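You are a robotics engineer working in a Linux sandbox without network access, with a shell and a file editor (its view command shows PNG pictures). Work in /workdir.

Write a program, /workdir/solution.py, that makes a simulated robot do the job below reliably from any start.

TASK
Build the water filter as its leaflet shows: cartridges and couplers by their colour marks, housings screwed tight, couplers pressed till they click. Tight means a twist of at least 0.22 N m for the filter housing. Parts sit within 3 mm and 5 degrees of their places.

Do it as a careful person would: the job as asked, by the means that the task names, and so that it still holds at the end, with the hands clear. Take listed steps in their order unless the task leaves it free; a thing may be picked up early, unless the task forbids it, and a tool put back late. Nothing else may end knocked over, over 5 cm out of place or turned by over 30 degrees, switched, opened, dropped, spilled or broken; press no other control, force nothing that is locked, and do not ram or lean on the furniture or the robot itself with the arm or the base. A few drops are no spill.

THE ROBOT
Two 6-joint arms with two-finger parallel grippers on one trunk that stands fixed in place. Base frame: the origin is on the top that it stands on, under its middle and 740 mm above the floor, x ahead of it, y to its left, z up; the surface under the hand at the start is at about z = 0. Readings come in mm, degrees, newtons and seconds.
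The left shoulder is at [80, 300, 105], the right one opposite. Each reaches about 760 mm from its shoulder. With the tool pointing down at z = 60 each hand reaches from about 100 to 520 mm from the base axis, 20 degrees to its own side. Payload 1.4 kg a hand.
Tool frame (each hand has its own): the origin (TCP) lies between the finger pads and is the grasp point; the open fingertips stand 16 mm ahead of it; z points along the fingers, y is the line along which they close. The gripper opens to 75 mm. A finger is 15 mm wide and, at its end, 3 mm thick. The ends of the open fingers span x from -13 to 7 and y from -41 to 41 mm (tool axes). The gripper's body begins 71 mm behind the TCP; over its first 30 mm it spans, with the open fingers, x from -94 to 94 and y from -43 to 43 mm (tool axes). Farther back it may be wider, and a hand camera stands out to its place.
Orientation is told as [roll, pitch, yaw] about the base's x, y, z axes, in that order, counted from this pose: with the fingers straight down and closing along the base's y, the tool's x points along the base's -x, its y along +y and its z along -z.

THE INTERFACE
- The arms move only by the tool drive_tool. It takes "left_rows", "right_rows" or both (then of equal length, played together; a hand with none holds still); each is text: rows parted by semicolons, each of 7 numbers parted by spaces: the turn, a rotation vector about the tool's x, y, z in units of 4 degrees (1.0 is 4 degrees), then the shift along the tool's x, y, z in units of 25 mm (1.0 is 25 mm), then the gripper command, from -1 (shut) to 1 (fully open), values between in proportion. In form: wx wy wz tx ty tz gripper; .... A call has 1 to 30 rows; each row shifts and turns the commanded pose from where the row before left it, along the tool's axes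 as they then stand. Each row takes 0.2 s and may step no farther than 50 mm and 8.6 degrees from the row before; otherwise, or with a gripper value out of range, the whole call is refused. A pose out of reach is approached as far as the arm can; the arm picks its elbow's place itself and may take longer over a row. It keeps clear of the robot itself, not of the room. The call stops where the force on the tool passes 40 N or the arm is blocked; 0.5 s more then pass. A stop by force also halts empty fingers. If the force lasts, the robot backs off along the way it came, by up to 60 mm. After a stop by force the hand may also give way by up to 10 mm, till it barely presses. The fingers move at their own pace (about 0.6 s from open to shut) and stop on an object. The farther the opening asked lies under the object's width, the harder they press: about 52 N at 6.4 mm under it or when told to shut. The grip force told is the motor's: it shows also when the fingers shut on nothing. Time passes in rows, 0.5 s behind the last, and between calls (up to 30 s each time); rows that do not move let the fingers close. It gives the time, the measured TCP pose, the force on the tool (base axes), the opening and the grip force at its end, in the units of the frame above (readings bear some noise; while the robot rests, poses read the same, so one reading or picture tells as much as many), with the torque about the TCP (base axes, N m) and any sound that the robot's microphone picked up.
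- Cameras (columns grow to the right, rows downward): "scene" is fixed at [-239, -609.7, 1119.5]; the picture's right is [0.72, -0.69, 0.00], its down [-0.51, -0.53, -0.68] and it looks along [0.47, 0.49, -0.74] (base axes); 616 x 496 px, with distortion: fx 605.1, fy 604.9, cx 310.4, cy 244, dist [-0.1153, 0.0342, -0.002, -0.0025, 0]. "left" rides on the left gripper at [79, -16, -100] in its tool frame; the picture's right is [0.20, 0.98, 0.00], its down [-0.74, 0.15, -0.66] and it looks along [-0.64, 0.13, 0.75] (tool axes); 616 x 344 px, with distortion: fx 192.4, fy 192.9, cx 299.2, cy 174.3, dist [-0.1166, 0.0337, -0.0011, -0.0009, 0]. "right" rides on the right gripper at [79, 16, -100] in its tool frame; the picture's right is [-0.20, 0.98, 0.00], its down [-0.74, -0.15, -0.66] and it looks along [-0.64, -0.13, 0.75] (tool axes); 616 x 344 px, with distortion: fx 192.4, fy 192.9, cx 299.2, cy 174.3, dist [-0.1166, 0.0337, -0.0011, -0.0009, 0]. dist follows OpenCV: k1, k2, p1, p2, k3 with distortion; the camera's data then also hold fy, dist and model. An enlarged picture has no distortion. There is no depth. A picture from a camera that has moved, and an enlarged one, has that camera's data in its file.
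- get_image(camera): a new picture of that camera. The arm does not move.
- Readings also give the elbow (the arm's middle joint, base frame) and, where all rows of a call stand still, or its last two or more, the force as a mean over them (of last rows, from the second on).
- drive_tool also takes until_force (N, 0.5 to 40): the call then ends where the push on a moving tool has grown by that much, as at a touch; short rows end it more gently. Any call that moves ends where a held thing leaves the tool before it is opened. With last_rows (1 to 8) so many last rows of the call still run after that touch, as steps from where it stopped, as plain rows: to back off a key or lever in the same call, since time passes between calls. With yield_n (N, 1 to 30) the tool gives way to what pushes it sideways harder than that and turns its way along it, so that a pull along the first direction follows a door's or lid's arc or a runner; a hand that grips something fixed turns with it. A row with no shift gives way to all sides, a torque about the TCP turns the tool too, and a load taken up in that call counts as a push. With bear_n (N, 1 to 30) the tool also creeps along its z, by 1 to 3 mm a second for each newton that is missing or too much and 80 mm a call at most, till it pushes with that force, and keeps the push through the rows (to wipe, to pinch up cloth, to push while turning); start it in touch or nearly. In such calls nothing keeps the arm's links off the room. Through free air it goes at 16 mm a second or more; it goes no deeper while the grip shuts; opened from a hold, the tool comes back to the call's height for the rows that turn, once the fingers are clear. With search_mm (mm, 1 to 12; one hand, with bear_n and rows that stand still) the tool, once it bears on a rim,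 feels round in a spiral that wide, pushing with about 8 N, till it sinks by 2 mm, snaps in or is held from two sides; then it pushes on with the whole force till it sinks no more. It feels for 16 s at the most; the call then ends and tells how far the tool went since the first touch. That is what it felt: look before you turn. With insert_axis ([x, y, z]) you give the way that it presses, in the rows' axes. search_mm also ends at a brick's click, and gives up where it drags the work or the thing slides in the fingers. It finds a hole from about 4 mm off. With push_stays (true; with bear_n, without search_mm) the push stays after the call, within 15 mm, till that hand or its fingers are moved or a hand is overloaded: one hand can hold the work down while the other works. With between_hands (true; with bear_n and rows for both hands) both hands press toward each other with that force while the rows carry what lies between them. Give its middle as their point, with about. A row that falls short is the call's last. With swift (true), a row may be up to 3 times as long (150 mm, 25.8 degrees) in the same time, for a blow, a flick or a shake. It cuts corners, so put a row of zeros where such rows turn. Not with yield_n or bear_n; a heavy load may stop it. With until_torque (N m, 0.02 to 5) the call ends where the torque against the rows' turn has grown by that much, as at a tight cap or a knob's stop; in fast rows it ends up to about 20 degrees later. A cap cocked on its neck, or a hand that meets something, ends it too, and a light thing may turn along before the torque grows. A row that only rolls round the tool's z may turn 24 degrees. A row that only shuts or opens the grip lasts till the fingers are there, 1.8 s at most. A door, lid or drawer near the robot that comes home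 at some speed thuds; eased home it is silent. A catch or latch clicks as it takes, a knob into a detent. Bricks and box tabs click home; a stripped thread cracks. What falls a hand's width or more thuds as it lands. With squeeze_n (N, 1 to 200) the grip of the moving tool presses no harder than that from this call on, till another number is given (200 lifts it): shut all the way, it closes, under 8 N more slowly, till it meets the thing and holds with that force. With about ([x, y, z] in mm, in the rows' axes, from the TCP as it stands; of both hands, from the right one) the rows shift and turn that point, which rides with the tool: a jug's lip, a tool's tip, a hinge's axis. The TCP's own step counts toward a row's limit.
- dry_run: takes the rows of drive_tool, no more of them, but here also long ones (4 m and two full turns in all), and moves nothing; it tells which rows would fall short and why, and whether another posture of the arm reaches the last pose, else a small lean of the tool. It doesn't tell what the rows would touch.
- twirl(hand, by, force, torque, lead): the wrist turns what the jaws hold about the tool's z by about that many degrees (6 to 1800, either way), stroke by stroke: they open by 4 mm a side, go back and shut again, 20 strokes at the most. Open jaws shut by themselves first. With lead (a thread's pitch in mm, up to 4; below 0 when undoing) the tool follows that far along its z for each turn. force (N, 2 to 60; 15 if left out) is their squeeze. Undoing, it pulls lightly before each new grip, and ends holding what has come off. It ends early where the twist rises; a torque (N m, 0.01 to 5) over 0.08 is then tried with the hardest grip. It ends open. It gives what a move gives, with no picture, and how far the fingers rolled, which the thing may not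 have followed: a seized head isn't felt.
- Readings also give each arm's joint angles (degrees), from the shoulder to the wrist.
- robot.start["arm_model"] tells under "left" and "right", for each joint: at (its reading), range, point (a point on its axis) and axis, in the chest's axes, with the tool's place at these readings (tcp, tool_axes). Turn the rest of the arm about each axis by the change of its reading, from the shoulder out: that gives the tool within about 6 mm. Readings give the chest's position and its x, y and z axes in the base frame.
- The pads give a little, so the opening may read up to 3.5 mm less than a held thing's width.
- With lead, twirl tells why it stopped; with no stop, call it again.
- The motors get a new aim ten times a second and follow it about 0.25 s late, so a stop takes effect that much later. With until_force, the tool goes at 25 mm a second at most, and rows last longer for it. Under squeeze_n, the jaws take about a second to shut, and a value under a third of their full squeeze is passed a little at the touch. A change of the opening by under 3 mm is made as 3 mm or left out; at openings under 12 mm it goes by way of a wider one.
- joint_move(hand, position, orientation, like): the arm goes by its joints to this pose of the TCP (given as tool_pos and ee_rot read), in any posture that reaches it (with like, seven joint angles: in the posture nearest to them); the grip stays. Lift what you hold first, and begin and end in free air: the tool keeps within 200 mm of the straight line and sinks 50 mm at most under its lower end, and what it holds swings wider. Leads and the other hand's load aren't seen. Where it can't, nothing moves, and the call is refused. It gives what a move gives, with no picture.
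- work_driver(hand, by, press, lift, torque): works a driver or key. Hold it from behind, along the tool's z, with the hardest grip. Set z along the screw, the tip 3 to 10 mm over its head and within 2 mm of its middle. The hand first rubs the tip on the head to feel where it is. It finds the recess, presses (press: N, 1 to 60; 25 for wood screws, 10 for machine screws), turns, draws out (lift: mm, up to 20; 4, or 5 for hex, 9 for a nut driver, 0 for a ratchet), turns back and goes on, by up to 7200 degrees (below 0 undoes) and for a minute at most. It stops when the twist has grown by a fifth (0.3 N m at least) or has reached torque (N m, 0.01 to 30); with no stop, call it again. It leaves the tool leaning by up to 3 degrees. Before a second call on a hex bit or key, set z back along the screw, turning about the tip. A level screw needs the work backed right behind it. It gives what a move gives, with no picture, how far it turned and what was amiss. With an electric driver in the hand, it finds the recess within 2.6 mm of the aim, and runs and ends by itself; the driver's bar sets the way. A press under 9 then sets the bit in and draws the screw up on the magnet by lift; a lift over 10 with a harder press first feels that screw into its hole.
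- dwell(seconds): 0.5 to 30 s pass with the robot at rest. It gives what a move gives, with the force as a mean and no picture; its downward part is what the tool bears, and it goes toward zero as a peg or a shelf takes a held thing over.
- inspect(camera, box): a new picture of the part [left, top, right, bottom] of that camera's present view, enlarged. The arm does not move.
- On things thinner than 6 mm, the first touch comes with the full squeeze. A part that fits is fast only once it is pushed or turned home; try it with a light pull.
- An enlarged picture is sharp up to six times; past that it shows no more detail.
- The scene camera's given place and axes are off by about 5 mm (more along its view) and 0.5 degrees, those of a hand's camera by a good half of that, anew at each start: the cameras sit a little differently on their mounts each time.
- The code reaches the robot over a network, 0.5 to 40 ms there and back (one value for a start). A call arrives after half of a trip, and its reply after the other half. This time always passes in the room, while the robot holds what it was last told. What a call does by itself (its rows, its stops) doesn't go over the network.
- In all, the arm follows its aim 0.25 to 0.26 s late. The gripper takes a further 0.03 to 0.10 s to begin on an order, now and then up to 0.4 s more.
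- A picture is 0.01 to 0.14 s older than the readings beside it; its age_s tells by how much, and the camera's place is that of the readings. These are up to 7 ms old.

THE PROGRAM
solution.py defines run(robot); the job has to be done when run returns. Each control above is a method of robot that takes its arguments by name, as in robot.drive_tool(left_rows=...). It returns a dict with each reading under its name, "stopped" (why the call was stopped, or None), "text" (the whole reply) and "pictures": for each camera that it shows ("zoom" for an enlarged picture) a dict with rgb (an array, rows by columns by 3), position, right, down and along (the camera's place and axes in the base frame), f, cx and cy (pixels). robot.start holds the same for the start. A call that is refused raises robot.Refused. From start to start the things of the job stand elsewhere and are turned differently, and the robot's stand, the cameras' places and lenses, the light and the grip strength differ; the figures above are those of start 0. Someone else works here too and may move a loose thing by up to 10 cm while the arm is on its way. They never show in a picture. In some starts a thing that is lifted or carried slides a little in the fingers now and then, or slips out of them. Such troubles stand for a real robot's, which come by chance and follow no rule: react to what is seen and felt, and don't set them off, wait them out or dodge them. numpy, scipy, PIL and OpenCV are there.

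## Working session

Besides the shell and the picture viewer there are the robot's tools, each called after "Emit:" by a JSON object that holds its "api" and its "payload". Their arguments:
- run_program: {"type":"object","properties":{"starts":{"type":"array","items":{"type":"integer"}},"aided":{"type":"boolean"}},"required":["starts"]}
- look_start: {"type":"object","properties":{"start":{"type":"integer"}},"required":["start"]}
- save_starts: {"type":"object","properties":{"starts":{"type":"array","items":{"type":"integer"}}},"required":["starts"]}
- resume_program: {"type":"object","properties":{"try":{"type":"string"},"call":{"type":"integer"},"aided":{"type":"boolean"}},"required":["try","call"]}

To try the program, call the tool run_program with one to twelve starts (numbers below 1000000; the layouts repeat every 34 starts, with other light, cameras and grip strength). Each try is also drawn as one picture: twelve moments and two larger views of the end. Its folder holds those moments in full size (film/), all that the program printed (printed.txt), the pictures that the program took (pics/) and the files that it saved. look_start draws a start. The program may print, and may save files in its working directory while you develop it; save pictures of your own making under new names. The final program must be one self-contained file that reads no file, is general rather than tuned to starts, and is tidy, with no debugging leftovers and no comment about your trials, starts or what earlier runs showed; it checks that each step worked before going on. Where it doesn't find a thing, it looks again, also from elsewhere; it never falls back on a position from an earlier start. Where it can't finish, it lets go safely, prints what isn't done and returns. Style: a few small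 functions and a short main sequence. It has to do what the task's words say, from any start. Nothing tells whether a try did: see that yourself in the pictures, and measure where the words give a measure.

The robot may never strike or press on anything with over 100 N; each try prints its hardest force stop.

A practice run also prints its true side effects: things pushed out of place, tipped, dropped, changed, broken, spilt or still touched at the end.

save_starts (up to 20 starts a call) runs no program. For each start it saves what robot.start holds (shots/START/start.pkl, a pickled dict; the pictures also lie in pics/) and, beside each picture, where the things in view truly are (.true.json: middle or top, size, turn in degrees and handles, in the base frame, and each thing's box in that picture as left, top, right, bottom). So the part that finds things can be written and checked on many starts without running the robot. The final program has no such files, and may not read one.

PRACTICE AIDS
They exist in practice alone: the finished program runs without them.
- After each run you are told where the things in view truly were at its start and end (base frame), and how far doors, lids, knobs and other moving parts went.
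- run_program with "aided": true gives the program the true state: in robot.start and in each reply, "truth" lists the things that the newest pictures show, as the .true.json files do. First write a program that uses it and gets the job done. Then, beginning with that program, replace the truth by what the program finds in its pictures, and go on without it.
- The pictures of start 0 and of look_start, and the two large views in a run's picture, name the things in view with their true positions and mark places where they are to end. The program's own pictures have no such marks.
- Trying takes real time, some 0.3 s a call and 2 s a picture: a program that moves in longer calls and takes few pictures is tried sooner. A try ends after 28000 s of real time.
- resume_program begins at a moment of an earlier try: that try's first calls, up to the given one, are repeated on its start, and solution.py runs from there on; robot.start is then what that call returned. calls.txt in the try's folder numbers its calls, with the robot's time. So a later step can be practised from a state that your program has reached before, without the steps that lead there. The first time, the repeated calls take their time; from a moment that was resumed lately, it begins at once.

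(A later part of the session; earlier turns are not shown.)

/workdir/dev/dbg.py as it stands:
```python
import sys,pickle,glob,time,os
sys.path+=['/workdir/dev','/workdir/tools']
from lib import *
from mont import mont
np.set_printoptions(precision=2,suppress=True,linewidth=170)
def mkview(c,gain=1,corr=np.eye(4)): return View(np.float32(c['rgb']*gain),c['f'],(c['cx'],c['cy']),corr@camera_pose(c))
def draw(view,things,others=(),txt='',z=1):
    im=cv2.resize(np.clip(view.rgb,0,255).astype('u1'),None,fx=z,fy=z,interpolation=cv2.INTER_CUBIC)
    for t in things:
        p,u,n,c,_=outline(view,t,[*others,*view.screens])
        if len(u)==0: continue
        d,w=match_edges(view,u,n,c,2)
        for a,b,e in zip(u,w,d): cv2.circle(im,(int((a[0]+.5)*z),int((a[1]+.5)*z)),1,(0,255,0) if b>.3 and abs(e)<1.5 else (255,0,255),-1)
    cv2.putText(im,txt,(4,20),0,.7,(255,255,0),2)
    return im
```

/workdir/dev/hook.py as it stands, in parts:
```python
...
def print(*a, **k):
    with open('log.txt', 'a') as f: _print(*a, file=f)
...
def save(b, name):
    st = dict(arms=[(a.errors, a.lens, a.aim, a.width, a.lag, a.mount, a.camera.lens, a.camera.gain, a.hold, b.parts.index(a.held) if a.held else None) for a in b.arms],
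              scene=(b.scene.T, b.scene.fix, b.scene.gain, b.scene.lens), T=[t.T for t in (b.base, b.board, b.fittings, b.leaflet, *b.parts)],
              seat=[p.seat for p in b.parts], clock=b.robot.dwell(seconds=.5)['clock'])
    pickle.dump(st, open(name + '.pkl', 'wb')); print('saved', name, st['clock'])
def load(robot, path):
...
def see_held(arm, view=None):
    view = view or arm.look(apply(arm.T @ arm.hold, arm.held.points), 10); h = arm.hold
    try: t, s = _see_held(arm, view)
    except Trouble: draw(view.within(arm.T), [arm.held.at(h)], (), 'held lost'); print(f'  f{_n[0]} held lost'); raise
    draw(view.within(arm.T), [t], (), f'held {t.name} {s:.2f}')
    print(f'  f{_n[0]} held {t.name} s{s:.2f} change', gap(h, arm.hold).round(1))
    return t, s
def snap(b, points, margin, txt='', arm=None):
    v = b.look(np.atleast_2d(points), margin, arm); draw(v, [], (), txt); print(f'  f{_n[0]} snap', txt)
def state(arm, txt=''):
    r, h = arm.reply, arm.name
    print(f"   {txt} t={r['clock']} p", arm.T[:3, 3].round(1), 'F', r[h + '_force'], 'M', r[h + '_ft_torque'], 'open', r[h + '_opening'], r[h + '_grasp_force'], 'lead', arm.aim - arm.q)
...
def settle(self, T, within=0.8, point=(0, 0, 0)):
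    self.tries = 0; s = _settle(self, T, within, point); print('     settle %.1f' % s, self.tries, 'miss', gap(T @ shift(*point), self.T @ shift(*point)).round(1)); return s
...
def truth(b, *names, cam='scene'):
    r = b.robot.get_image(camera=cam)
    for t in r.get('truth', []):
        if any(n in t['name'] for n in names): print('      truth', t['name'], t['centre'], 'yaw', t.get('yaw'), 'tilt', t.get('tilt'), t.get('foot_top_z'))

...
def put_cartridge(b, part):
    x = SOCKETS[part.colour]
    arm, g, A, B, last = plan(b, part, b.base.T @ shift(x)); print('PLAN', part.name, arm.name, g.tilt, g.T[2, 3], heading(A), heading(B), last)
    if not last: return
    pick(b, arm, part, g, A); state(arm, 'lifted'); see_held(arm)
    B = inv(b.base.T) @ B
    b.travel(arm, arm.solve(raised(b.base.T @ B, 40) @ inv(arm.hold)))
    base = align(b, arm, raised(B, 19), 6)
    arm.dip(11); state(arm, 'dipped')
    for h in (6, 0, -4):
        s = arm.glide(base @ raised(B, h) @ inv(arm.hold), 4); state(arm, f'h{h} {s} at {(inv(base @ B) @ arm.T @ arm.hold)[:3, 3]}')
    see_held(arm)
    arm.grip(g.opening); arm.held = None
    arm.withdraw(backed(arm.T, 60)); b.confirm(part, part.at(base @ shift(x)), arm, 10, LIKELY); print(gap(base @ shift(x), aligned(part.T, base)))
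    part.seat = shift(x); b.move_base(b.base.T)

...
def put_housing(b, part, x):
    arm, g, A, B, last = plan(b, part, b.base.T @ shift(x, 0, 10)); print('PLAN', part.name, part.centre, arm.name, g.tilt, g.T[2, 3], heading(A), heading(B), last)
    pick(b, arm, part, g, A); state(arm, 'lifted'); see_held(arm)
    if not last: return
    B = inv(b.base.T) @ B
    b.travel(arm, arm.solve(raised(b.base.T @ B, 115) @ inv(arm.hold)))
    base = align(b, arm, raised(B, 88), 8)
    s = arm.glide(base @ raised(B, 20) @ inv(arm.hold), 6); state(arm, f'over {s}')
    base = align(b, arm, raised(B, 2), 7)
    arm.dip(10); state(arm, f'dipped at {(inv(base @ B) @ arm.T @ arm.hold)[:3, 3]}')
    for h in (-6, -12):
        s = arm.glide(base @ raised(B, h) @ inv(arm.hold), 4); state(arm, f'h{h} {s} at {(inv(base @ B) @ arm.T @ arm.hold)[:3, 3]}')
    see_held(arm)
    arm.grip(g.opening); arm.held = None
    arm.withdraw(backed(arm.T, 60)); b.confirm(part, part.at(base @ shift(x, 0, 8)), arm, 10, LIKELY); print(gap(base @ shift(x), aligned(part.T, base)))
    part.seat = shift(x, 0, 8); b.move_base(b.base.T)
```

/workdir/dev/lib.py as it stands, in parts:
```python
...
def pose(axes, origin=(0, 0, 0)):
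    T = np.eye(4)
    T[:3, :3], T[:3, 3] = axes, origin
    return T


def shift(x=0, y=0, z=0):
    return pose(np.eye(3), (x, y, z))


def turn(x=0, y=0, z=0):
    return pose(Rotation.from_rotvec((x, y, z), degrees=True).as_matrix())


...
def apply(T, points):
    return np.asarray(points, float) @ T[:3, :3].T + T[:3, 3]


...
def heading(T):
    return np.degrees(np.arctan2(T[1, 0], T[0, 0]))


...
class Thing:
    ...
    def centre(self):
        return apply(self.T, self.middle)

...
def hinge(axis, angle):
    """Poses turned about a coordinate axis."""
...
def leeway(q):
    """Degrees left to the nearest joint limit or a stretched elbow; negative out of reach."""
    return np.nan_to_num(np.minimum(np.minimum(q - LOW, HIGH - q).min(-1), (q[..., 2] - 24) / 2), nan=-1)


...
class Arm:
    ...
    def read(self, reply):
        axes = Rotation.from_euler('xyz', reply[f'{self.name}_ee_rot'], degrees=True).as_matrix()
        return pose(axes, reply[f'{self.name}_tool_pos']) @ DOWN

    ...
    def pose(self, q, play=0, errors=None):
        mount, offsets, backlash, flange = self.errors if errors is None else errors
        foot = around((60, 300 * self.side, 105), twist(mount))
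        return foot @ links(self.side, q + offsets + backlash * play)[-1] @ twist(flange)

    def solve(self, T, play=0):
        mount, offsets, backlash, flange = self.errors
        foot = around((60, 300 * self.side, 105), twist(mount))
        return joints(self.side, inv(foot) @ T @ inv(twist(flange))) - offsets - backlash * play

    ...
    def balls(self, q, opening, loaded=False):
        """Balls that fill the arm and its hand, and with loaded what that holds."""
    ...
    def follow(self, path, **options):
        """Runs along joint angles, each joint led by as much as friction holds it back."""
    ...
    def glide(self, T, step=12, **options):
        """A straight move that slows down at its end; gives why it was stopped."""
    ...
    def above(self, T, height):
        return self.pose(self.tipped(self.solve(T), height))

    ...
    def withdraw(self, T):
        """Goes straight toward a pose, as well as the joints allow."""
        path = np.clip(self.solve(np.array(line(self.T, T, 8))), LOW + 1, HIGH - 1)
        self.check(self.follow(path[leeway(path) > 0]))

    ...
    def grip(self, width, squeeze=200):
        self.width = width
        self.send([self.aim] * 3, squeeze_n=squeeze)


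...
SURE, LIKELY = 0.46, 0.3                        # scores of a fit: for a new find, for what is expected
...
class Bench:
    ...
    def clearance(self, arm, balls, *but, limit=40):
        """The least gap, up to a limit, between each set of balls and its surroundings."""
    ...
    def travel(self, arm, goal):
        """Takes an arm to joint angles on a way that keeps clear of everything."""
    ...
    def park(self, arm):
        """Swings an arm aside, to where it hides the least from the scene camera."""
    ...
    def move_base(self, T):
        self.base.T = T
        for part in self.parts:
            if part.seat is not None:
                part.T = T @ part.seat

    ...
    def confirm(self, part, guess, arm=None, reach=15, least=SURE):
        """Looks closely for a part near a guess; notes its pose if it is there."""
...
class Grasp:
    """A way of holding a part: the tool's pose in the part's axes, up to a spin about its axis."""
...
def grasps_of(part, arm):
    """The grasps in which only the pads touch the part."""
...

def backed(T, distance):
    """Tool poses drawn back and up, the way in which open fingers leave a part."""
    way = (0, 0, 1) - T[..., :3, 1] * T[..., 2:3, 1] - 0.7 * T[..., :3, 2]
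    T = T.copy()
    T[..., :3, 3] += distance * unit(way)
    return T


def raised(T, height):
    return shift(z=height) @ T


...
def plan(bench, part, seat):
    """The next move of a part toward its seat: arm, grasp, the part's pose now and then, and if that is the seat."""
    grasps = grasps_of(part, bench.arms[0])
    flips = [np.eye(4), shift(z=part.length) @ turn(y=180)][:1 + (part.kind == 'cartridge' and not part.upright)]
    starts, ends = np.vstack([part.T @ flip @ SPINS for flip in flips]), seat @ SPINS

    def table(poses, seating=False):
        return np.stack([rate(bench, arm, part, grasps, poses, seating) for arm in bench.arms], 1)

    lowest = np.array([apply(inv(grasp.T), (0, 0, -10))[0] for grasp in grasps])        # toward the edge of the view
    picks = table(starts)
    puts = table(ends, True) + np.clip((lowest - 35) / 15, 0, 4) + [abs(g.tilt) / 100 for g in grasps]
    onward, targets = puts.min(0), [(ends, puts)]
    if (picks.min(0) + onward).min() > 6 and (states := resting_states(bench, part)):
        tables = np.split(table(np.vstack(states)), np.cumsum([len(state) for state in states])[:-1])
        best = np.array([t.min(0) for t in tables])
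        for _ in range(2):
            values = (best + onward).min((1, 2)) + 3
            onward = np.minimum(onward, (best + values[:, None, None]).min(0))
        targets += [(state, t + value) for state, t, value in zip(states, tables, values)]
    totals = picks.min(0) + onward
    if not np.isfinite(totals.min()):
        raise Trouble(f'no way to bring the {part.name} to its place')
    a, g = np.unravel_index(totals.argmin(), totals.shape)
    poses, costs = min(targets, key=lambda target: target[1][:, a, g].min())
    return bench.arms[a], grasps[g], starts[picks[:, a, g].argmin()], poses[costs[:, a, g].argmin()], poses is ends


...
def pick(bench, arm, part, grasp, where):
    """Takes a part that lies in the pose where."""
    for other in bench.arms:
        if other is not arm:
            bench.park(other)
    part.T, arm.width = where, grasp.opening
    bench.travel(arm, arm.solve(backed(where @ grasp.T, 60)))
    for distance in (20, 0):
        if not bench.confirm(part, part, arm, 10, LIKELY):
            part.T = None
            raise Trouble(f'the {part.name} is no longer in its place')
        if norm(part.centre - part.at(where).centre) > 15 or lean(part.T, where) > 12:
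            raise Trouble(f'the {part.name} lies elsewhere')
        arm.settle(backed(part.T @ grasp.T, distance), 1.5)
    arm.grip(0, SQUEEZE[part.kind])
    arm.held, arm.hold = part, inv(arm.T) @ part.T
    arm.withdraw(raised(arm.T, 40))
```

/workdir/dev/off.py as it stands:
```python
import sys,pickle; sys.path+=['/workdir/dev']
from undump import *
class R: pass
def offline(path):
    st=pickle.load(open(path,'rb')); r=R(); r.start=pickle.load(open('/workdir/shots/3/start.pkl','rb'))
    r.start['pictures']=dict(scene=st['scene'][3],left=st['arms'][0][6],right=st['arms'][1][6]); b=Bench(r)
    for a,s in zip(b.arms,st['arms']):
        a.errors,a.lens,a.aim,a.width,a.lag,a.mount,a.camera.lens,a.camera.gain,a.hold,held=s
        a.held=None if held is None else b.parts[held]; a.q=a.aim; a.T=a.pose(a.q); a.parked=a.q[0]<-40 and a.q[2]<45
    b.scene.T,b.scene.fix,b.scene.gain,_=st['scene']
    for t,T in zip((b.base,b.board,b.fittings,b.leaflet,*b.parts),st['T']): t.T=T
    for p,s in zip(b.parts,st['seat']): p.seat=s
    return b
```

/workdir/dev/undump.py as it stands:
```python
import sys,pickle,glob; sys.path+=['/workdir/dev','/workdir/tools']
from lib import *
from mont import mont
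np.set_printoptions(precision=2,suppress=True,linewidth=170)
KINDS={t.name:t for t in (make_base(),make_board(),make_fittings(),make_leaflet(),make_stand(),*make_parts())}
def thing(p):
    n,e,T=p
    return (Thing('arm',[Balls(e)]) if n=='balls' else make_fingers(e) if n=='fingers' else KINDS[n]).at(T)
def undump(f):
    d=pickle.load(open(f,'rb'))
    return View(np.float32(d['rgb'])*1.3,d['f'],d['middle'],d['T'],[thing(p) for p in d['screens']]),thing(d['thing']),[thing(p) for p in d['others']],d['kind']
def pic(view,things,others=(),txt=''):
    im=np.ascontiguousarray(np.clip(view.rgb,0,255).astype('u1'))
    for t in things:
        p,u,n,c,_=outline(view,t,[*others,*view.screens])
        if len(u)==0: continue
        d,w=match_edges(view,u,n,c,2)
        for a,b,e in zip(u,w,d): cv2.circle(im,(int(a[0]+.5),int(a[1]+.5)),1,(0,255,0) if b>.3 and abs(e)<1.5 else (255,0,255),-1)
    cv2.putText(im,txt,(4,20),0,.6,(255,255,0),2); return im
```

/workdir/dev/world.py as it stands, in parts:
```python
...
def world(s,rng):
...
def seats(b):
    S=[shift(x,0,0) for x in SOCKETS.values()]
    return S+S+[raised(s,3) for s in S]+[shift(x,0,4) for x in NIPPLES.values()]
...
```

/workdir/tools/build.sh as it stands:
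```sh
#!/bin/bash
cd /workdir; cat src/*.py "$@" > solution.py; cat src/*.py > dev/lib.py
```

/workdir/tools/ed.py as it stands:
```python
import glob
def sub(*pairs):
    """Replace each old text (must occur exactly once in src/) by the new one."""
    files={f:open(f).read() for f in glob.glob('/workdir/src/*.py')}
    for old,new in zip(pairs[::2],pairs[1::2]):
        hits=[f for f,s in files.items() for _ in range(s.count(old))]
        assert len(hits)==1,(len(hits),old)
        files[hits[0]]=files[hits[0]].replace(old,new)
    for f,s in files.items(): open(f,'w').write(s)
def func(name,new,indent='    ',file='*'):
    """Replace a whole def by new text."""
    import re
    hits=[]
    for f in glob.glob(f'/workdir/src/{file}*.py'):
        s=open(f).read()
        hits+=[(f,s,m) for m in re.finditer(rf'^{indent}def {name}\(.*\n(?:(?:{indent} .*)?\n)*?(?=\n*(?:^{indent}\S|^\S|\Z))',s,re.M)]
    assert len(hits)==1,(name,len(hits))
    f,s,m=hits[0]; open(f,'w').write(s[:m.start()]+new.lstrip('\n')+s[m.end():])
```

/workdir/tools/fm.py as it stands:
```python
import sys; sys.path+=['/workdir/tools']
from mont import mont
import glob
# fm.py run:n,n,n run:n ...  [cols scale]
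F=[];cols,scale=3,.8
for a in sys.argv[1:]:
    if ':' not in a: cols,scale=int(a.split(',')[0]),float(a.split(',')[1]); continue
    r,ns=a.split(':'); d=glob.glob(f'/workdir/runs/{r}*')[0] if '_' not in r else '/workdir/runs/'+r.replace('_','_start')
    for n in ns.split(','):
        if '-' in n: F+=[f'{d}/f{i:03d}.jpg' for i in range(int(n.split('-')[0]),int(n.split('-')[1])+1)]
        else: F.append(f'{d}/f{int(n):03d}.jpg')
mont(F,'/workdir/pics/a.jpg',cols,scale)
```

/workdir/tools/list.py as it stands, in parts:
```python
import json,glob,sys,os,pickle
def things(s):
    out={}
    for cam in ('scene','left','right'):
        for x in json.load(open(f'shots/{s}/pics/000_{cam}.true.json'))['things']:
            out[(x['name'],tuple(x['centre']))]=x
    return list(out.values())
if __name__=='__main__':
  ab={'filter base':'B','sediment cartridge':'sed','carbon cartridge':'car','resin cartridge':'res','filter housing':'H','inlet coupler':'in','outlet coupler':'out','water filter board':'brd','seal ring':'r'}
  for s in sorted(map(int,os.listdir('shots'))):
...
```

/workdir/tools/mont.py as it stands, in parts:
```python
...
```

View /workdir/pics/a.jpg

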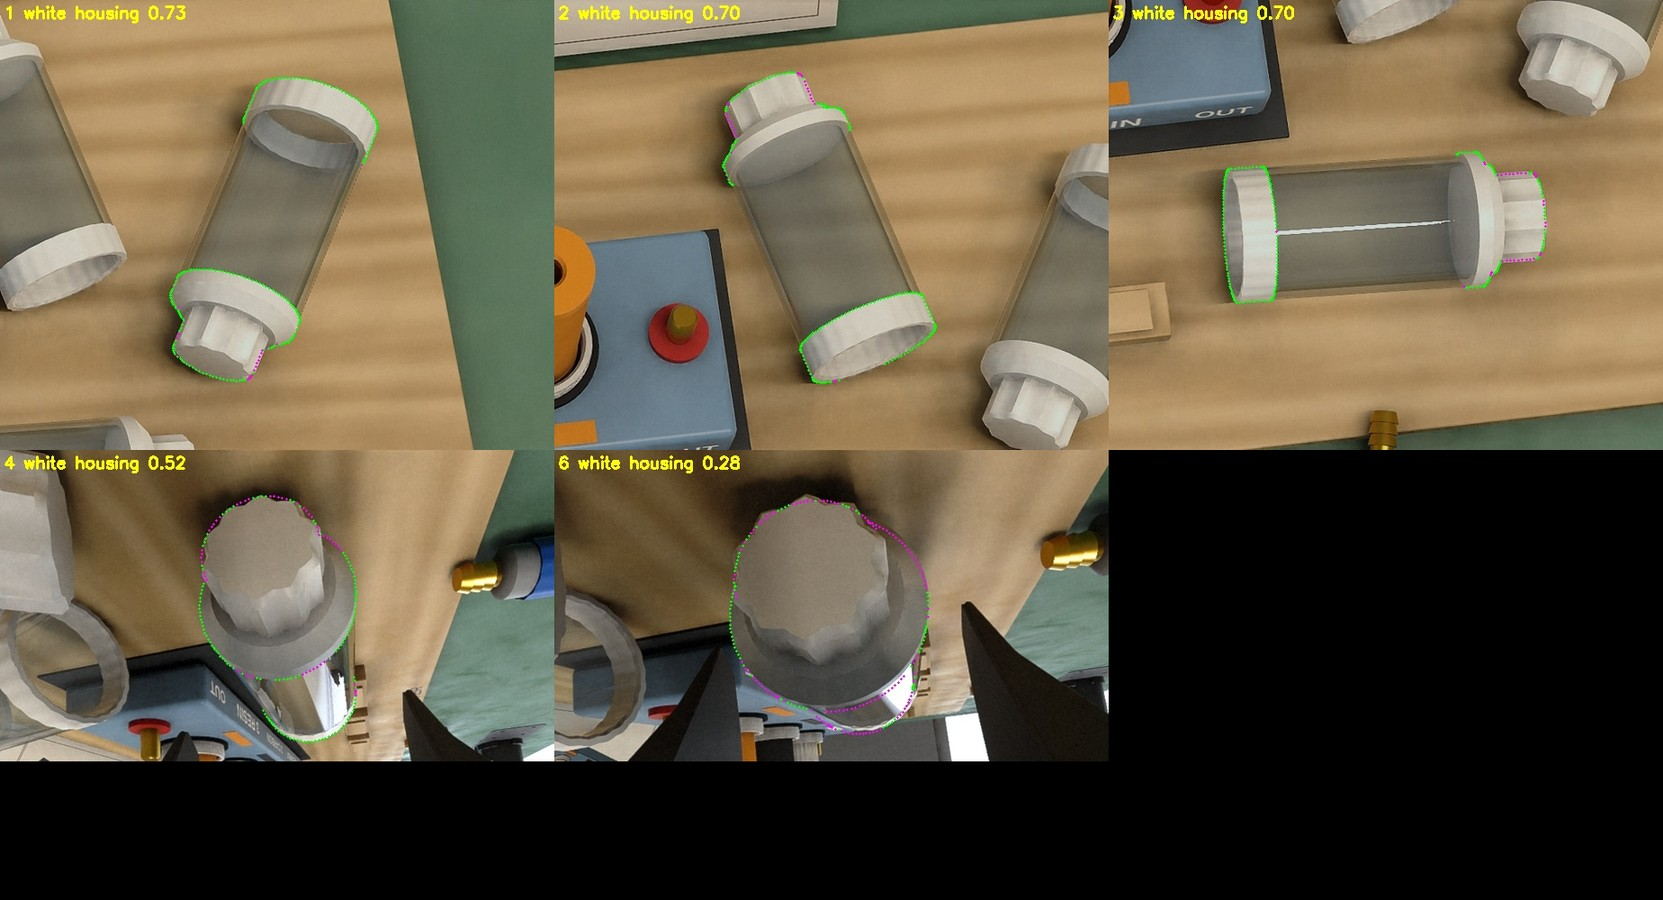

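```bash
cd /workdir; python - <<'E'
import sys; sys.path+=['tools']
from ed import *
sub('''    lowest = np.array([apply(inv(grasp.T), (0, 0, -10))[0] for grasp in grasps])        # toward the edge of the view
    picks = table(starts)
    puts = table(ends, True) + np.clip((lowest - 35) / 15, 0, 4) + [abs(g.tilt) / 100 for g in grasps]
''','''    picks, puts = table(starts), table(ends, True) + [blindness(bench.arms[0], part, grasp) for grasp in grasps]
''','''def backed(T, distance):''','''def blindness(arm, part, grasp):
    """A cost for how badly the hand's camera sees the lower end of a part that is held so."""
    eye = grasp.T @ arm.mount
    _, down, along = apply(inv(eye), (0, 0, -10))
    end_on = np.clip((part.radius + 45 - abs(eye[0, 3])) / 10, 0, 5) * (part.kind != 'ring')
    return np.clip((np.degrees(np.arctan2(-down, along)) - 25) / 4, 0, 6) + end_on + abs(grasp.tilt) / 100


def backed(T, distance):''',
'''        if not bench.confirm(part, part, arm, 10, LIKELY):''','''        if not bench.confirm(part, part, arm, 10, LIKELY if distance else 0.2):''')
E
cat > dev/t5.py <<'E'
def run(robot):
    b = load(robot, '/workdir/runs/034_start3/found.pkl')
    try:
        part = min(b.parts[6:9], key=lambda p: p.centre[0])
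        for k in range(2):
            if put_housing(b, part, 85): break
        truth(b, 'housing', 'base'); save(b, 'h1')
    except Exception: print(traceback.format_exc())
E
python - <<'E'
s=open('/workdir/dev/hook.py').read()
s=s.replace('''    if not last: return
    B = inv(b.base.T) @ B
    b.travel(arm, arm.solve(raised(b.base.T @ B, 115)''','''    if not last: return put_down(b, arm, g, B)
    B = inv(b.base.T) @ B
    b.travel(arm, arm.solve(raised(b.base.T @ B, 115)''').replace('''    part.seat = shift(x, 0, 8); b.move_base(b.base.T)
''','''    part.seat = shift(x, 0, 8); b.move_base(b.base.T); return True
def put_down(b, arm, g, B):
    part = arm.held
    b.travel(arm, arm.solve(raised(B, 40) @ inv(arm.hold))); see_held(arm)
    arm.settle(arm.above(B @ inv(arm.hold), 10), 2); state(arm, 'over spot')
    s = arm.glide(raised(B, -5) @ inv(arm.hold), 4); state(arm, f'down {s} at {(arm.T @ arm.hold)[:3, 3] - B[:3, 3]}')
    arm.grip(g.opening); arm.held = None; part.T = B
    arm.withdraw(backed(arm.T, 60)); print(b.confirm(part, part, arm, 10, LIKELY))
''')
open('/workdir/dev/hook.py','w').write(s)
E
tools/build.sh dev/hook.py dev/t5.py; grep -n "724.4" runs/034_start3/calls.txt
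python - <<'E'
import sys; sys.path+=['/workdir/dev']
from off import *
b=offline('/workdir/runs/034_start3/found.pkl')
for part in b.parts[6:9]:
  for x in (-85,0,85):
    t=time.time(); arm,g,A,B,last=plan(b,part,b.base.T@shift(x,0,10)); print(part.centre,x,arm.name,g.tilt,g.T[2,3],B[:3,3],B[2,2],last,time.time()-t)
for p in (b.parts[3],b.parts[6],b.parts[9]):
  print([(int(g.T[2,3]),g.tilt,round(blindness(b.arms[0],p,g),1)) for g in grasps_of(p,b.arms[0])])
E
```

```text
406:406 724.4 s dwellTraceback (most recent call last):
  File "<stdin>", line 6, in <module>
NameError: name 'time' is not defined. Did you forget to import 'time'?
```

```bash
cd /workdir; sed -i '1s/import sys,pickle/import sys,pickle,time/' dev/off.py; cat > dev/k3.py <<'E'
import sys; sys.path+=['/workdir/dev']
from off import *
b=offline('/workdir/runs/034_start3/found.pkl')
for part in b.parts[6:9]:
  for x in (-85,0,85):
    t=time.time(); arm,g,A,B,last=plan(b,part,b.base.T@shift(x,0,10)); print(part.centre,x,arm.name,g.tilt,g.T[2,3],B[:3,3],B[2,2],last,time.time()-t)
for p in (b.parts[3],b.parts[6],b.parts[9]):
  print([(int(g.T[2,3]),g.tilt,float(round(blindness(b.arms[0],p,g),1))) for g in grasps_of(p,b.arms[0])])
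E
python dev/k3.py
```

```text
[ 392.22 -312.09   36.28] -85 right -70 67.96575305076291 [395.21  95.71  52.65] 0.9995521407107185 True 0.18694353103637695
[ 392.22 -312.09   36.28] 0 right -60 123.86602540378443 [396.14  10.71  52.51] 0.9995521407107185 True 0.19202327728271484
[ 392.22 -312.09   36.28] 85 right -70 94.96575305076291 [397.08 -74.28  52.38] 0.9995521407107185 True 0.186356782913208
[ 443.02 -205.45   34.85] -85 right 90 65.0 [ 214.75 -304.75   37.6 ] 2.220446049250313e-16 False 1.0930914878845215
[ 443.02 -205.45   34.85] 0 right 90 65.0 [ 214.75 -304.75   37.6 ] 2.220446049250313e-16 False 1.0561046600341797
[ 443.02 -205.45   34.85] 85 right 90 65.0 [ 214.75 -304.75   37.6 ] 2.220446049250313e-16 False 1.0470516681671143
[ 287.05 -195.5    40.01] -85 right -70 94.96575305076291 [395.21  95.71  52.65] 0.9995521407107185 True 0.1684398651123047
[ 287.05 -195.5    40.01] 0 right 70 66.0863678091911 [396.14  10.71  52.51] 0.9995521407107185 True 0.17165422439575195
[ 287.05 -195.5    40.01] 85 right -70 94.96575305076291 [397.08 -74.28  52.38] 0.9995521407107185 True 0.1711416244506836
[(83, -90, 0.9), (83, -80, 0.8), (83, -70, 0.7), (84, -60, 2.1), (84, -50, 4.2), (84, -40, 5.4), (85, -30, 4.9), (85, -20, 2.6), (85, -10, 0.4), (85, 0, 0.0), (84, 10, 0.1), (84, 20, 0.5), (84, 30, 1.5), (83, 40, 2.5), (83, 50, 3.4), (82, 60, 4.3), (82, 70, 5.0), (81, 80, 5.7), (81, 90, 6.1), (59, -90, 0.9), (59, -80, 0.8), (59, -70, 0.7), (60, -60, 2.1), (60, -50, 4.2), (60, -40, 5.4), (61, -30, 4.9), (61, -20, 2.6), (61, -10, 0.4), (61, 0, 0.0), (60, 10, 0.1), (60, 20, 0.2), (60, 30, 0.3), (59, 40, 0.9), (59, 50, 1.6), (58, 60, 2.1), (58, 70, 2.6), (57, 80, 2.8), (57, 90, 2.8)]
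[(123, -60, 2.6), (124, -50, 4.8), (125, -40, 5.4), (126, -30, 5.3), (126, -20, 3.7), (127, -10, 1.4), (127, 0, 0.0), (126, 10, 0.6), (126, 20, 1.8), (122, 60, 6.6), (120, 70, 6.7), (119, 80, 6.8), (118, 90, 6.9), (94, -90, 0.9), (94, -80, 0.8), (94, -70, 1.1), (95, -60, 3.1), (95, -50, 5.1), (95, -40, 5.4), (96, -30, 5.3), (96, -20, 3.6), (96, -10, 1.4), (96, 0, 0.0), (95, 10, 0.1), (95, 20, 0.9), (95, 30, 2.0), (94, 40, 3.1), (94, 50, 4.1), (93, 60, 5.1), (93, 70, 6.1), (92, 80, 6.8), (92, 90, 6.9), (67, -90, 0.9), (67, -80, 0.8), (67, -70, 1.1), (68, -60, 3.1), (68, -50, 5.1), (68, -40, 5.4), (69, -30, 5.3), (69, -20, 3.6), (69, -10, 1.4), (69, 0, 0.0), (68, 10, 0.1), (68, 20, 0.2), (68, 30, 0.6), (67, 40, 1.5), (67, 50, 2.2), (66, 60, 2.9), (66, 70, 3.4), (65, 80, 3.8), (65, 90, 3.9)]
[(46, -90, 0.9), (47, -80, 0.8), (49, -70, 0.7), (50, -60, 0.8), (52, -50, 3.0), (53, -40, 5.2), (54, -30, 4.6), (54, -20, 2.2), (55, -10, 0.1), (55, 0, 0.0), (54, 10, 0.1), (54, 20, 0.2), (53, 30, 0.3), (52, 40, 0.4), (50, 50, 0.6), (49, 60, 1.0), (47, 70, 1.3), (45, 80, 1.4), (44, 90, 1.4), (15, -90, 0.9), (16, -80, 0.8), (17, -70, 0.7), (18, -60, 1.0), (19, -50, 3.1), (20, -40, 5.3), (21, -30, 4.5), (21, -20, 2.1), (22, -10, 0.1), (22, 0, 0.0), (21, 10, 0.1), (21, 20, 0.2), (20, 30, 0.3), (19, 40, 0.4), (18, 50, 0.5), (17, 60, 0.6), (15, 70, 0.7), (14, 80, 0.8), (13, 90, 0.9)]
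```

Emit:
{"api": "resume_program", "payload": {"try": "034_start3", "call": 406, "aided": true}}

```text
start 3: the program ran to its end; ended at 874 s after 88 calls; force stops 0; side effects: none; picture: runs/035_start3/film.png
truly, at the start (base frame, mm): filter base middle [404.0, 10.0, 38.0], turned -90.0 degrees; seal ring middle [274.0, 95.0, 23.0], turned -90.0 degrees; sediment cartridge middle [359.0, 323.0, 57.0], turned -74.0 degrees; seal ring middle [274.0, 10.0, 23.0], turned -90.0 degrees; carbon cartridge middle [469.0, 375.0, 57.0], turned 55.0 degrees; seal ring middle [274.0, -75.0, 23.0], turned -90.0 degrees; resin cartridge middle [177.0, 208.0, 48.0], turned -174.0 degrees; filter housing middle [462.0, -257.0, 38.0], turned 85.0 degrees; filter housing middle [372.0, -357.0, 38.0], turned 68.0 degrees; filter housing middle [292.0, -197.0, 38.0], turned -14.0 degrees; inlet coupler middle [194.0, -185.0, 14.0], turned -113.0 degrees; outlet coupler middle [192.0, 143.0, 14.0], turned 170.0 degrees; water filter board middle [379.0, 10.0, 12.0], turned -90.0 degrees; water filter leaflet middle [651.0, -26.0, 133.0], turned -90.0 degrees
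truly, at the end (base frame, mm): filter base middle [404.0, 10.0, 38.0], turned -90.0 degrees; seal ring middle [405.0, 95.0, 43.0], turned 74.0 degrees; sediment cartridge middle [405.0, 95.0, 89.0], turned -102.0 degrees; seal ring middle [405.0, 11.0, 43.0], turned 108.0 degrees; carbon cartridge middle [405.0, 11.0, 89.0], turned 9.0 degrees; seal ring middle [405.0, -74.0, 43.0], turned 103.0 degrees; resin cartridge middle [405.0, -74.0, 89.0], turned 126.0 degrees; filter housing middle [450.0, -207.0, 38.0], turned 104.0 degrees; filter housing middle [398.0, -313.0, 38.0], turned 60.0 degrees; filter housing middle [404.0, -75.0, 115.0], turned -101.0 degrees; inlet coupler middle [194.0, -184.0, 14.0], turned -113.0 degrees; outlet coupler middle [191.0, 147.0, 14.0], turned 99.0 degrees; water filter board middle [379.0, 10.0, 12.0], turned -90.0 degrees; water filter leaflet middle [651.0, -26.0, 133.0], turned -90.0 degrees
```

```bash
cd /workdir; cat runs/035_start3/log.txt; n=$(ls runs/035_start3/f*.jpg | wc -l); python tools/fm.py 035_3:1-$n 4,0.65
```

```text
PLAN white housing [ 287.05 -195.5    40.01] right -70 94.96575305076291 -89.5205481383438 -89.37053834303471 True
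  f1 white housing n1 s0.68 at [ 287.5 -196.2   41.9] moved [ 0.5 -0.7  1.9] lean 90.0
     settle 14.8 3 miss [-0.1  0.5  0.8 -0.1 -0.2 -2.4]
  f2 white housing n1 s0.61 at [ 288.1 -195.2   42.1] moved [0.6 1.  0.1] lean 90.1
     settle 8.0 2 miss [ 0.4  0.  -0.4 -0.5 -0.2 -1. ]
   lifted t=755.4 p [ 287.  -226.7   83.3] F [0.1, 0.9, -5.3] M [-0.1, -0.13, -0.1] open 55.1 30.3 lead [-0.49 -1.27 -1.45  1.33 -1.19 -0.95]
  f3 held white housing s0.50 change [ 0.9 -2.4  0.1  0.1  0.   0.2]
  f4 held white housing s0.58 change [ 4.9 -0.9  8.1  0.2  2.2  0.5]
  f5 base s0.25 change [-2.2  1.4 -2.   0.8  1.2 -0.5]
     settle 9.7 8 miss [ 0.5 -1.  -2.8 -2.2 -1.1 -0.9]
  f6 held white housing s0.53 change [0.5 0.3 0.5 0.  0.4 0. ]
  f7 base s0.30 change [-0.3  1.   1.3 -0.6  0.7  0.5]
     settle 4.9 8 miss [ 0.6 -0.7 -2.4  0.8 -0.1 -1.5]
  f8 held white housing s0.54 change [ 0.2  0.1  0.2 -0.   0.  -0. ]
  f9 base s0.28 change [ 0.2  0.7  0.2 -0.4 -0.2 -0.2]
     settle 3.1 8 miss [ 0.5 -1.3 -0.9  0.5 -0.5 -0.7]
  f10 held white housing s0.53 change [ 0.1 -0.2  0.3  0.   0.3  0. ]
  f11 base s0.26 change [ 0.7  0.1 -1.1 -0.1 -0.2  0.1]
     settle 0.9 8 miss [ 0.4 -1.  -1.5  0.2 -1.  -0.6]
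   over None t=843.3 p [399.1 -77.6 160.9] F [0.8, -2.2, 2.1] M [-0.23, 0.09, -0.05] open 54.9 28.3 lead [ 0.19  0.88  0.54 -0.05 -2.38 -1.19]
  f12 held white housing s0.58 change [ 0.4 -0.2 -0.4  0.1  0.4  0.2]
  f13 base s0.27 change [ 0.5 -1.7  1.7 -0.8 -0.  -0.2]
     settle 2.4 8 miss [ 0.5 -1.  -1.8 -0.9 -0.5  0.6]
  f14 held white housing s0.67 change [0.5 0.3 0.  0.  0.5 0.1]
  f15 base s0.28 change [ 0.7 -0.5  1.7 -0.8  0.  -0.1]
     settle 0.7 0 miss [ 0.2 -0.3 -1.4 -0.5 -0.4  0.6]
   dipped at [ 0.8   0.78 -2.25] t=864.2 p [399.6 -78.5 144.7] F [-2.8, -1.3, 2.4] M [-0.2, -0.04, -0.07] open 54.9 28.7 lead [-0.02  0.87 -0.16  0.05 -1.31 -0.18]
   h-6 None at [-0.55  0.49 -2.88] t=865.6 p [399.3 -79.1 143.9] F [7.5, -1.8, -0.6] M [-0.23, -0.01, 0.0] open 54.9 29.2 lead [-0.42 -1.83  1.49 -1.94 -1.23  1.38]
   h-12 None at [-3.93 -0.12 -2.6 ] t=867.3 p [398.5 -78.  144. ] F [0.5, -4.4, 5.5] M [-0.11, 0.12, -0.01] open 54.9 29.0 lead [ 0.43  1.41  0.95 -0.53  2.72  0.04]
  f16 held white housing s0.64 change [-1.6  0.2 -2.6 -0.1 -1.8 -0.1]
  f17 white housing n1 s0.69 at [398.7 -73.2 116.6] moved [ 0.7 -0.8 -0.6] lean 1.3
[ 1.51 -0.47  7.42  0.24 -0.47 -0.  ]
      truth filter base [404.0, 10.0, 38.0] yaw -90.0 tilt 0 [11.0, 65.0]
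      truth filter housing [450.0, -207.0, 38.0] yaw 104.0 tilt 90 [3.0, 72.0]
      truth filter housing [398.0, -313.0, 38.0] yaw 60.0 tilt 90 [3.0, 72.0]
      truth filter housing [404.0, -75.0, 115.0] yaw -101.0 tilt 0 [50.0, 179.0]
saved h1 874.2
```

View /workdir/pics/a.jpg

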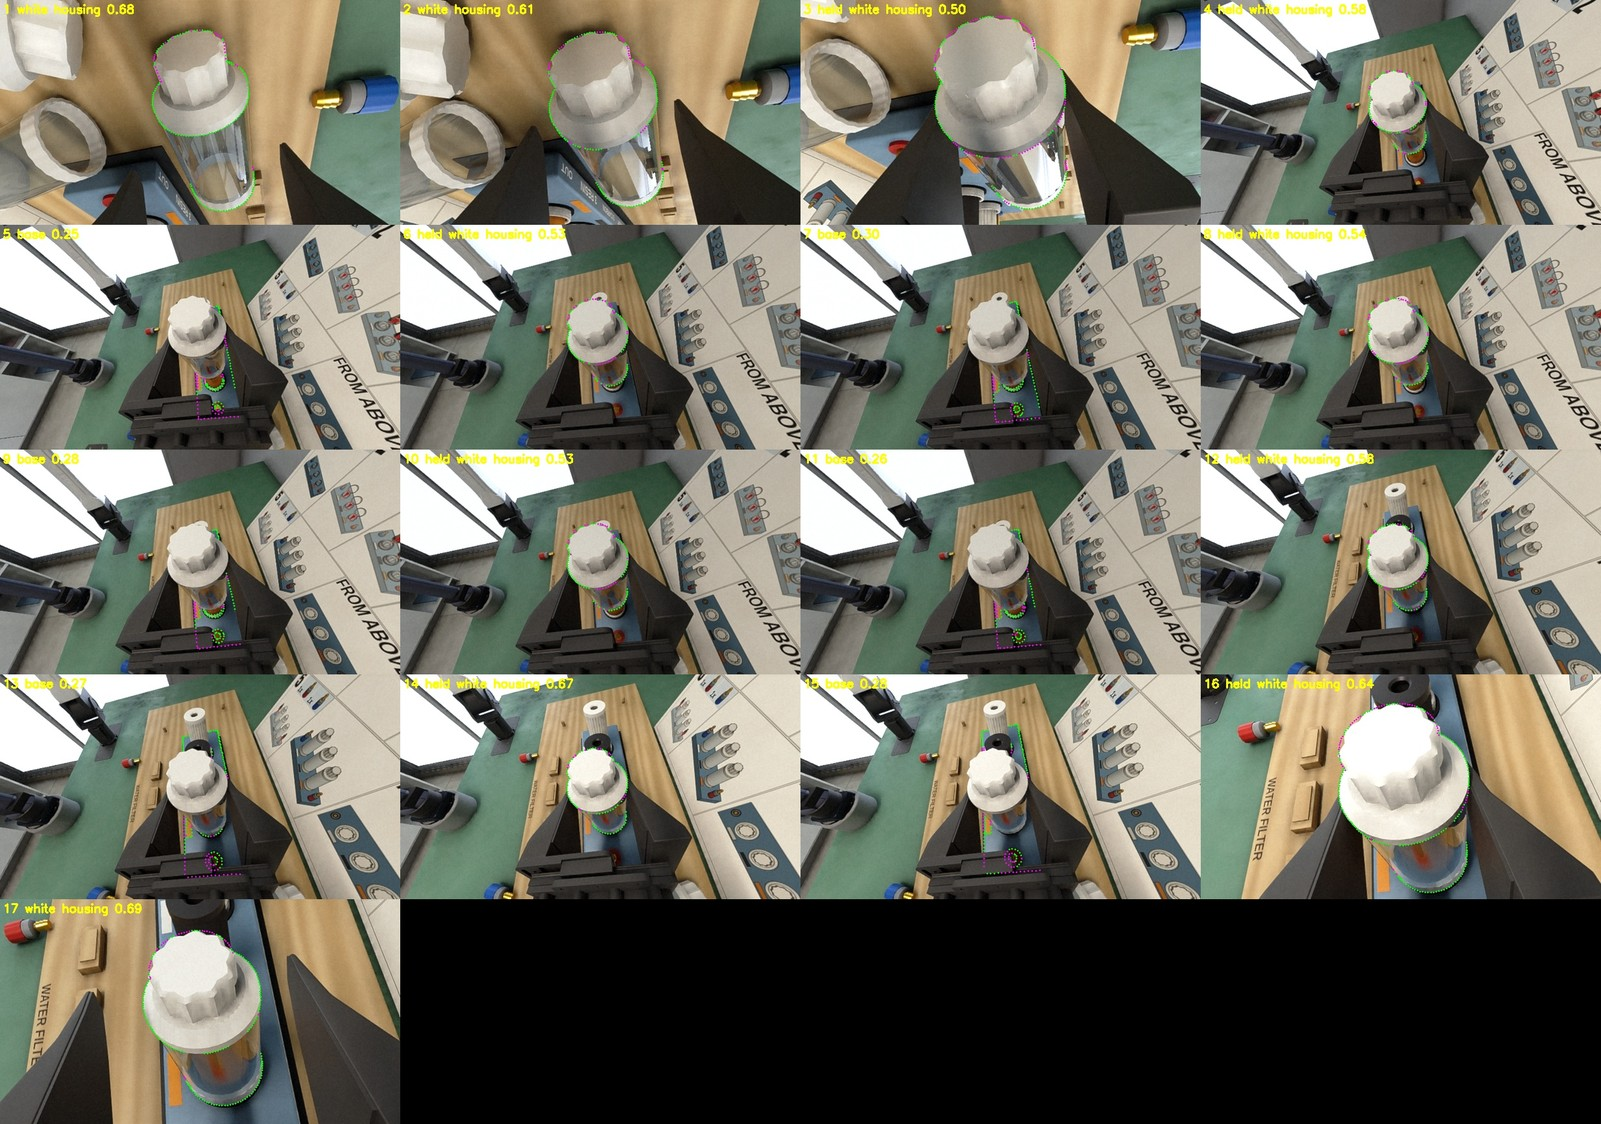

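```bash
cd /workdir
grep -n "874.2" runs/035_start3/calls.txt
cat > dev/k4.py <<'E'
from world import *
os.chdir('/workdir')
for s in map(int,sys.argv[1:]):
    rng=np.random.default_rng(s); b=world(s,rng)
    for p,seat in zip(b.parts[:9],seats(b)): p.T=b.base.T@seat
    out=[]
    for p in b.parts[6:9]:
        G=[Grasp(121,0,37,6,0,t) for t in range(0,91,15)]
        for g in G: g.opening=48
        txt=''
        res=[]
        for arm in b.arms:
            tools=(p.T@hinge(2,np.arange(0,360,5)))[:,None]@np.array([g.T for g in G])
            q=arm.solve(tools); ok=leeway(q)>4
            gaps=np.zeros(ok.shape); gaps[ok]=b.clearance(None,arm.balls(q[ok],48),p,limit=25); ok&=gaps>4
            res.append([5*max(len(x) for x in ''.join('1' if v else '0' for v in np.r_[c,c]).split('0')) for c in ok.T])
        out.append(' '.join('%3d'%v for v in np.max(res,0)))
    print(s,b.base.centre.round(0)[:2],' | '.join(out))
E
cd dev; python k4.py 0 3 4 6 8 11 12 14 21 22 27 28 33
```

```text
494:494 874.2 s dwell
0 [404. 110.]   0 130 150 150 150 125 105 |   0 105 145 150 145  75  60 |   0   0 125 135 140 140 125
3 [404.  10.]   0  95 140 145 145 140 115 |   0   0 125 140 145  70  55 |   0  80 140 150 150 140 120
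4 [423. -47.]   0  25 130 140 145 140 120 |   0   0 125 145 145  75  65 |   0  60 135 145 145 115 100
6 [354.  60.]   0 145 150 150 145 130 110 |   0 115 145 150 145  70  50 |   0  90 140 150 150 140 120
8 [388. 118.]   0 140 150 150 150 125 105 |   0 125 145 150 145  75  60 |   0  55 135 135 145 145 125
11 [460.  62.]   0   0 125 145 145 125 110 |   0   0 115 135 145  75  65 |   0   0 105 130 140 140 125
12 [ 396. -118.]   0 135 155 155 145 115 100 |   0 120 150 150 150  75  65 |   0  60 135 135 140 140 125
14 [420.  46.]   0   0 130 140 145 140 120 |   0   0 125 140 145  75  65 |   0  90 140 150 150 125 110
21 [481. 121.]   0  35 130 145 145 120 105 |   0   0 115 140 145  75  65 |   0   0  80 115 120 140 130
22 [408.  15.]   0  40 130 145 145 115 100 |   0   0 125 140 145  75  65 |   0 100 140 150 145 140 115
27 [417.  81.]   0   0 125 140 140 140 120 |   0  70 135 145 145  75  65 |   0  85 135 145 140 110  90
28 [385. 172.]   0 145 155 150 145 110  90 |   0 135 155 155 145  75  65 |   0 110 140 125 135 140 130
33 [438. 223.]   0  80 140 130 130 125 135 |   0 110 145 150 145  75  65 |   0 120 145 145 140 105  90
```

```bash
cd /workdir; cat > dev/t6.py <<'E'
def best_stroke(b, p, tilt, span):
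    g = Grasp(121, 0, 37, 6, 0, tilt); best = None
    for arm in b.arms:
        angles = np.arange(0, 360, 5)
        q = arm.solve(p.T @ hinge(2, angles) @ g.T); room = leeway(q); ok = room > 3
        gaps = np.full(len(q), -9.0); gaps[ok] = b.clearance(None, arm.balls(q[ok], 56), p, limit=25)
        cost = np.where(ok & (gaps > 2), 4 * np.exp(-gaps / 4) + 3 * np.exp(-room / 8), np.inf)
        tot = sum(np.roll(cost, k) for k in range(span // 5 + 1))
        if best is None or tot.min() < best[0]: best = tot.min(), arm, angles[tot.argmin()]
    return best[1], g, best[2]
def run(robot):
    b = load(robot, '/workdir/runs/035_start3/h1.pkl')
    try:
        p = [p for p in b.parts[6:9] if p.seat is not None][0]
        arm, g, a0 = best_stroke(b, p, 35, 90); print(arm.name, a0)
        for other in b.arms:
            if other is not arm: b.park(other)
        arm.width = 56
        b.travel(arm, arm.solve(backed(p.T @ turn(z=a0) @ g.T, 45)))
        T0 = p.T
        for d in (15, 0):
            b.confirm(p, p, arm, 10, LIKELY); p.T = pose(b.base.T[:3, :3], apply(p.T, (0, 0, 119)) - 119 * b.base.T[:3, 2])
            arm.settle(backed(p.T @ turn(z=a0) @ g.T, d), 1.5)
        save(b, 'knob')
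        for k in range(9):
            arm.grip(0, 20); state(arm, f'stroke {k}')
            if k == 0: snap(b, p.centre + (0, 0, 50), 60, 'grip', arm)
            for a in range(0, 90, 30):
                path = arm.solve(p.T @ hinge(2, a0 - np.arange(a + 3, a + 31, 3)) @ g.T, np.sign(arm.solve(p.T @ turn(z=a0 - a - 30) @ g.T) - arm.q))
                s = arm.follow(path, until_torque=0.4); state(arm, f'  {a + 30} {s} at {(inv(p.T) @ arm.T @ inv(g.T) @ shift(z=121))[:3, 3]} {heading(inv(p.T) @ arm.T @ inv(g.T)) - a0:.1f}')
                if s: break
            arm.grip(56)
            now = heading(inv(p.T) @ arm.T @ inv(g.T)); back = (a0 - now) % 360
            arm.follow(arm.solve(p.T @ hinge(2, now + np.linspace(0, back, 16)[1:]) @ g.T)); state(arm, 'back')
            truth(b, 'housing', 'base', cam=arm.name)
            arm.settle(p.T @ turn(z=a0) @ g.T, 1.5)
            if s: break
    except Exception: print(traceback.format_exc())
E
tools/build.sh dev/hook.py dev/t6.py
```

```text
(no output)
```

Emit:
{"api": "resume_program", "payload": {"try": "035_start3", "call": 494, "aided": true}}

```text
start 3: the program ran to its end; ended at 1131 s after 130 calls; force stops 0; side effects: none; picture: runs/036_start3/film.png
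truly, at the start (base frame, mm): filter base middle [404.0, 10.0, 38.0], turned -90.0 degrees; seal ring middle [274.0, 95.0, 23.0], turned -90.0 degrees; sediment cartridge middle [359.0, 323.0, 57.0], turned -74.0 degrees; seal ring middle [274.0, 10.0, 23.0], turned -90.0 degrees; carbon cartridge middle [469.0, 375.0, 57.0], turned 55.0 degrees; seal ring middle [274.0, -75.0, 23.0], turned -90.0 degrees; resin cartridge middle [177.0, 208.0, 48.0], turned -174.0 degrees; filter housing middle [462.0, -257.0, 38.0], turned 85.0 degrees; filter housing middle [372.0, -357.0, 38.0], turned 68.0 degrees; filter housing middle [292.0, -197.0, 38.0], turned -14.0 degrees; inlet coupler middle [194.0, -185.0, 14.0], turned -113.0 degrees; outlet coupler middle [192.0, 143.0, 14.0], turned 170.0 degrees; water filter board middle [379.0, 10.0, 12.0], turned -90.0 degrees; water filter leaflet middle [651.0, -26.0, 133.0], turned -90.0 degrees
truly, at the end (base frame, mm): filter base middle [404.0, 10.0, 38.0], turned -90.0 degrees; seal ring middle [405.0, 95.0, 43.0], turned 74.0 degrees; sediment cartridge middle [405.0, 95.0, 89.0], turned -102.0 degrees; seal ring middle [405.0, 10.0, 43.0], turned 108.0 degrees; carbon cartridge middle [404.0, 10.0, 89.0], turned 9.0 degrees; seal ring middle [405.0, -75.0, 42.0], turned 102.0 degrees; resin cartridge middle [405.0, -75.0, 89.0], turned 126.0 degrees; filter housing middle [450.0, -207.0, 38.0], turned 104.0 degrees; filter housing middle [398.0, -313.0, 38.0], turned 60.0 degrees; filter housing middle [404.0, -75.0, 108.0], turned -105.0 degrees; inlet coupler middle [194.0, -185.0, 14.0], turned -113.0 degrees; outlet coupler middle [191.0, 147.0, 14.0], turned 99.0 degrees; water filter board middle [379.0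, 10.0, 12.0], turned -90.0 degrees; water filter leaflet middle [651.0, -26.0, 133.0], turned -90.0 degrees
```

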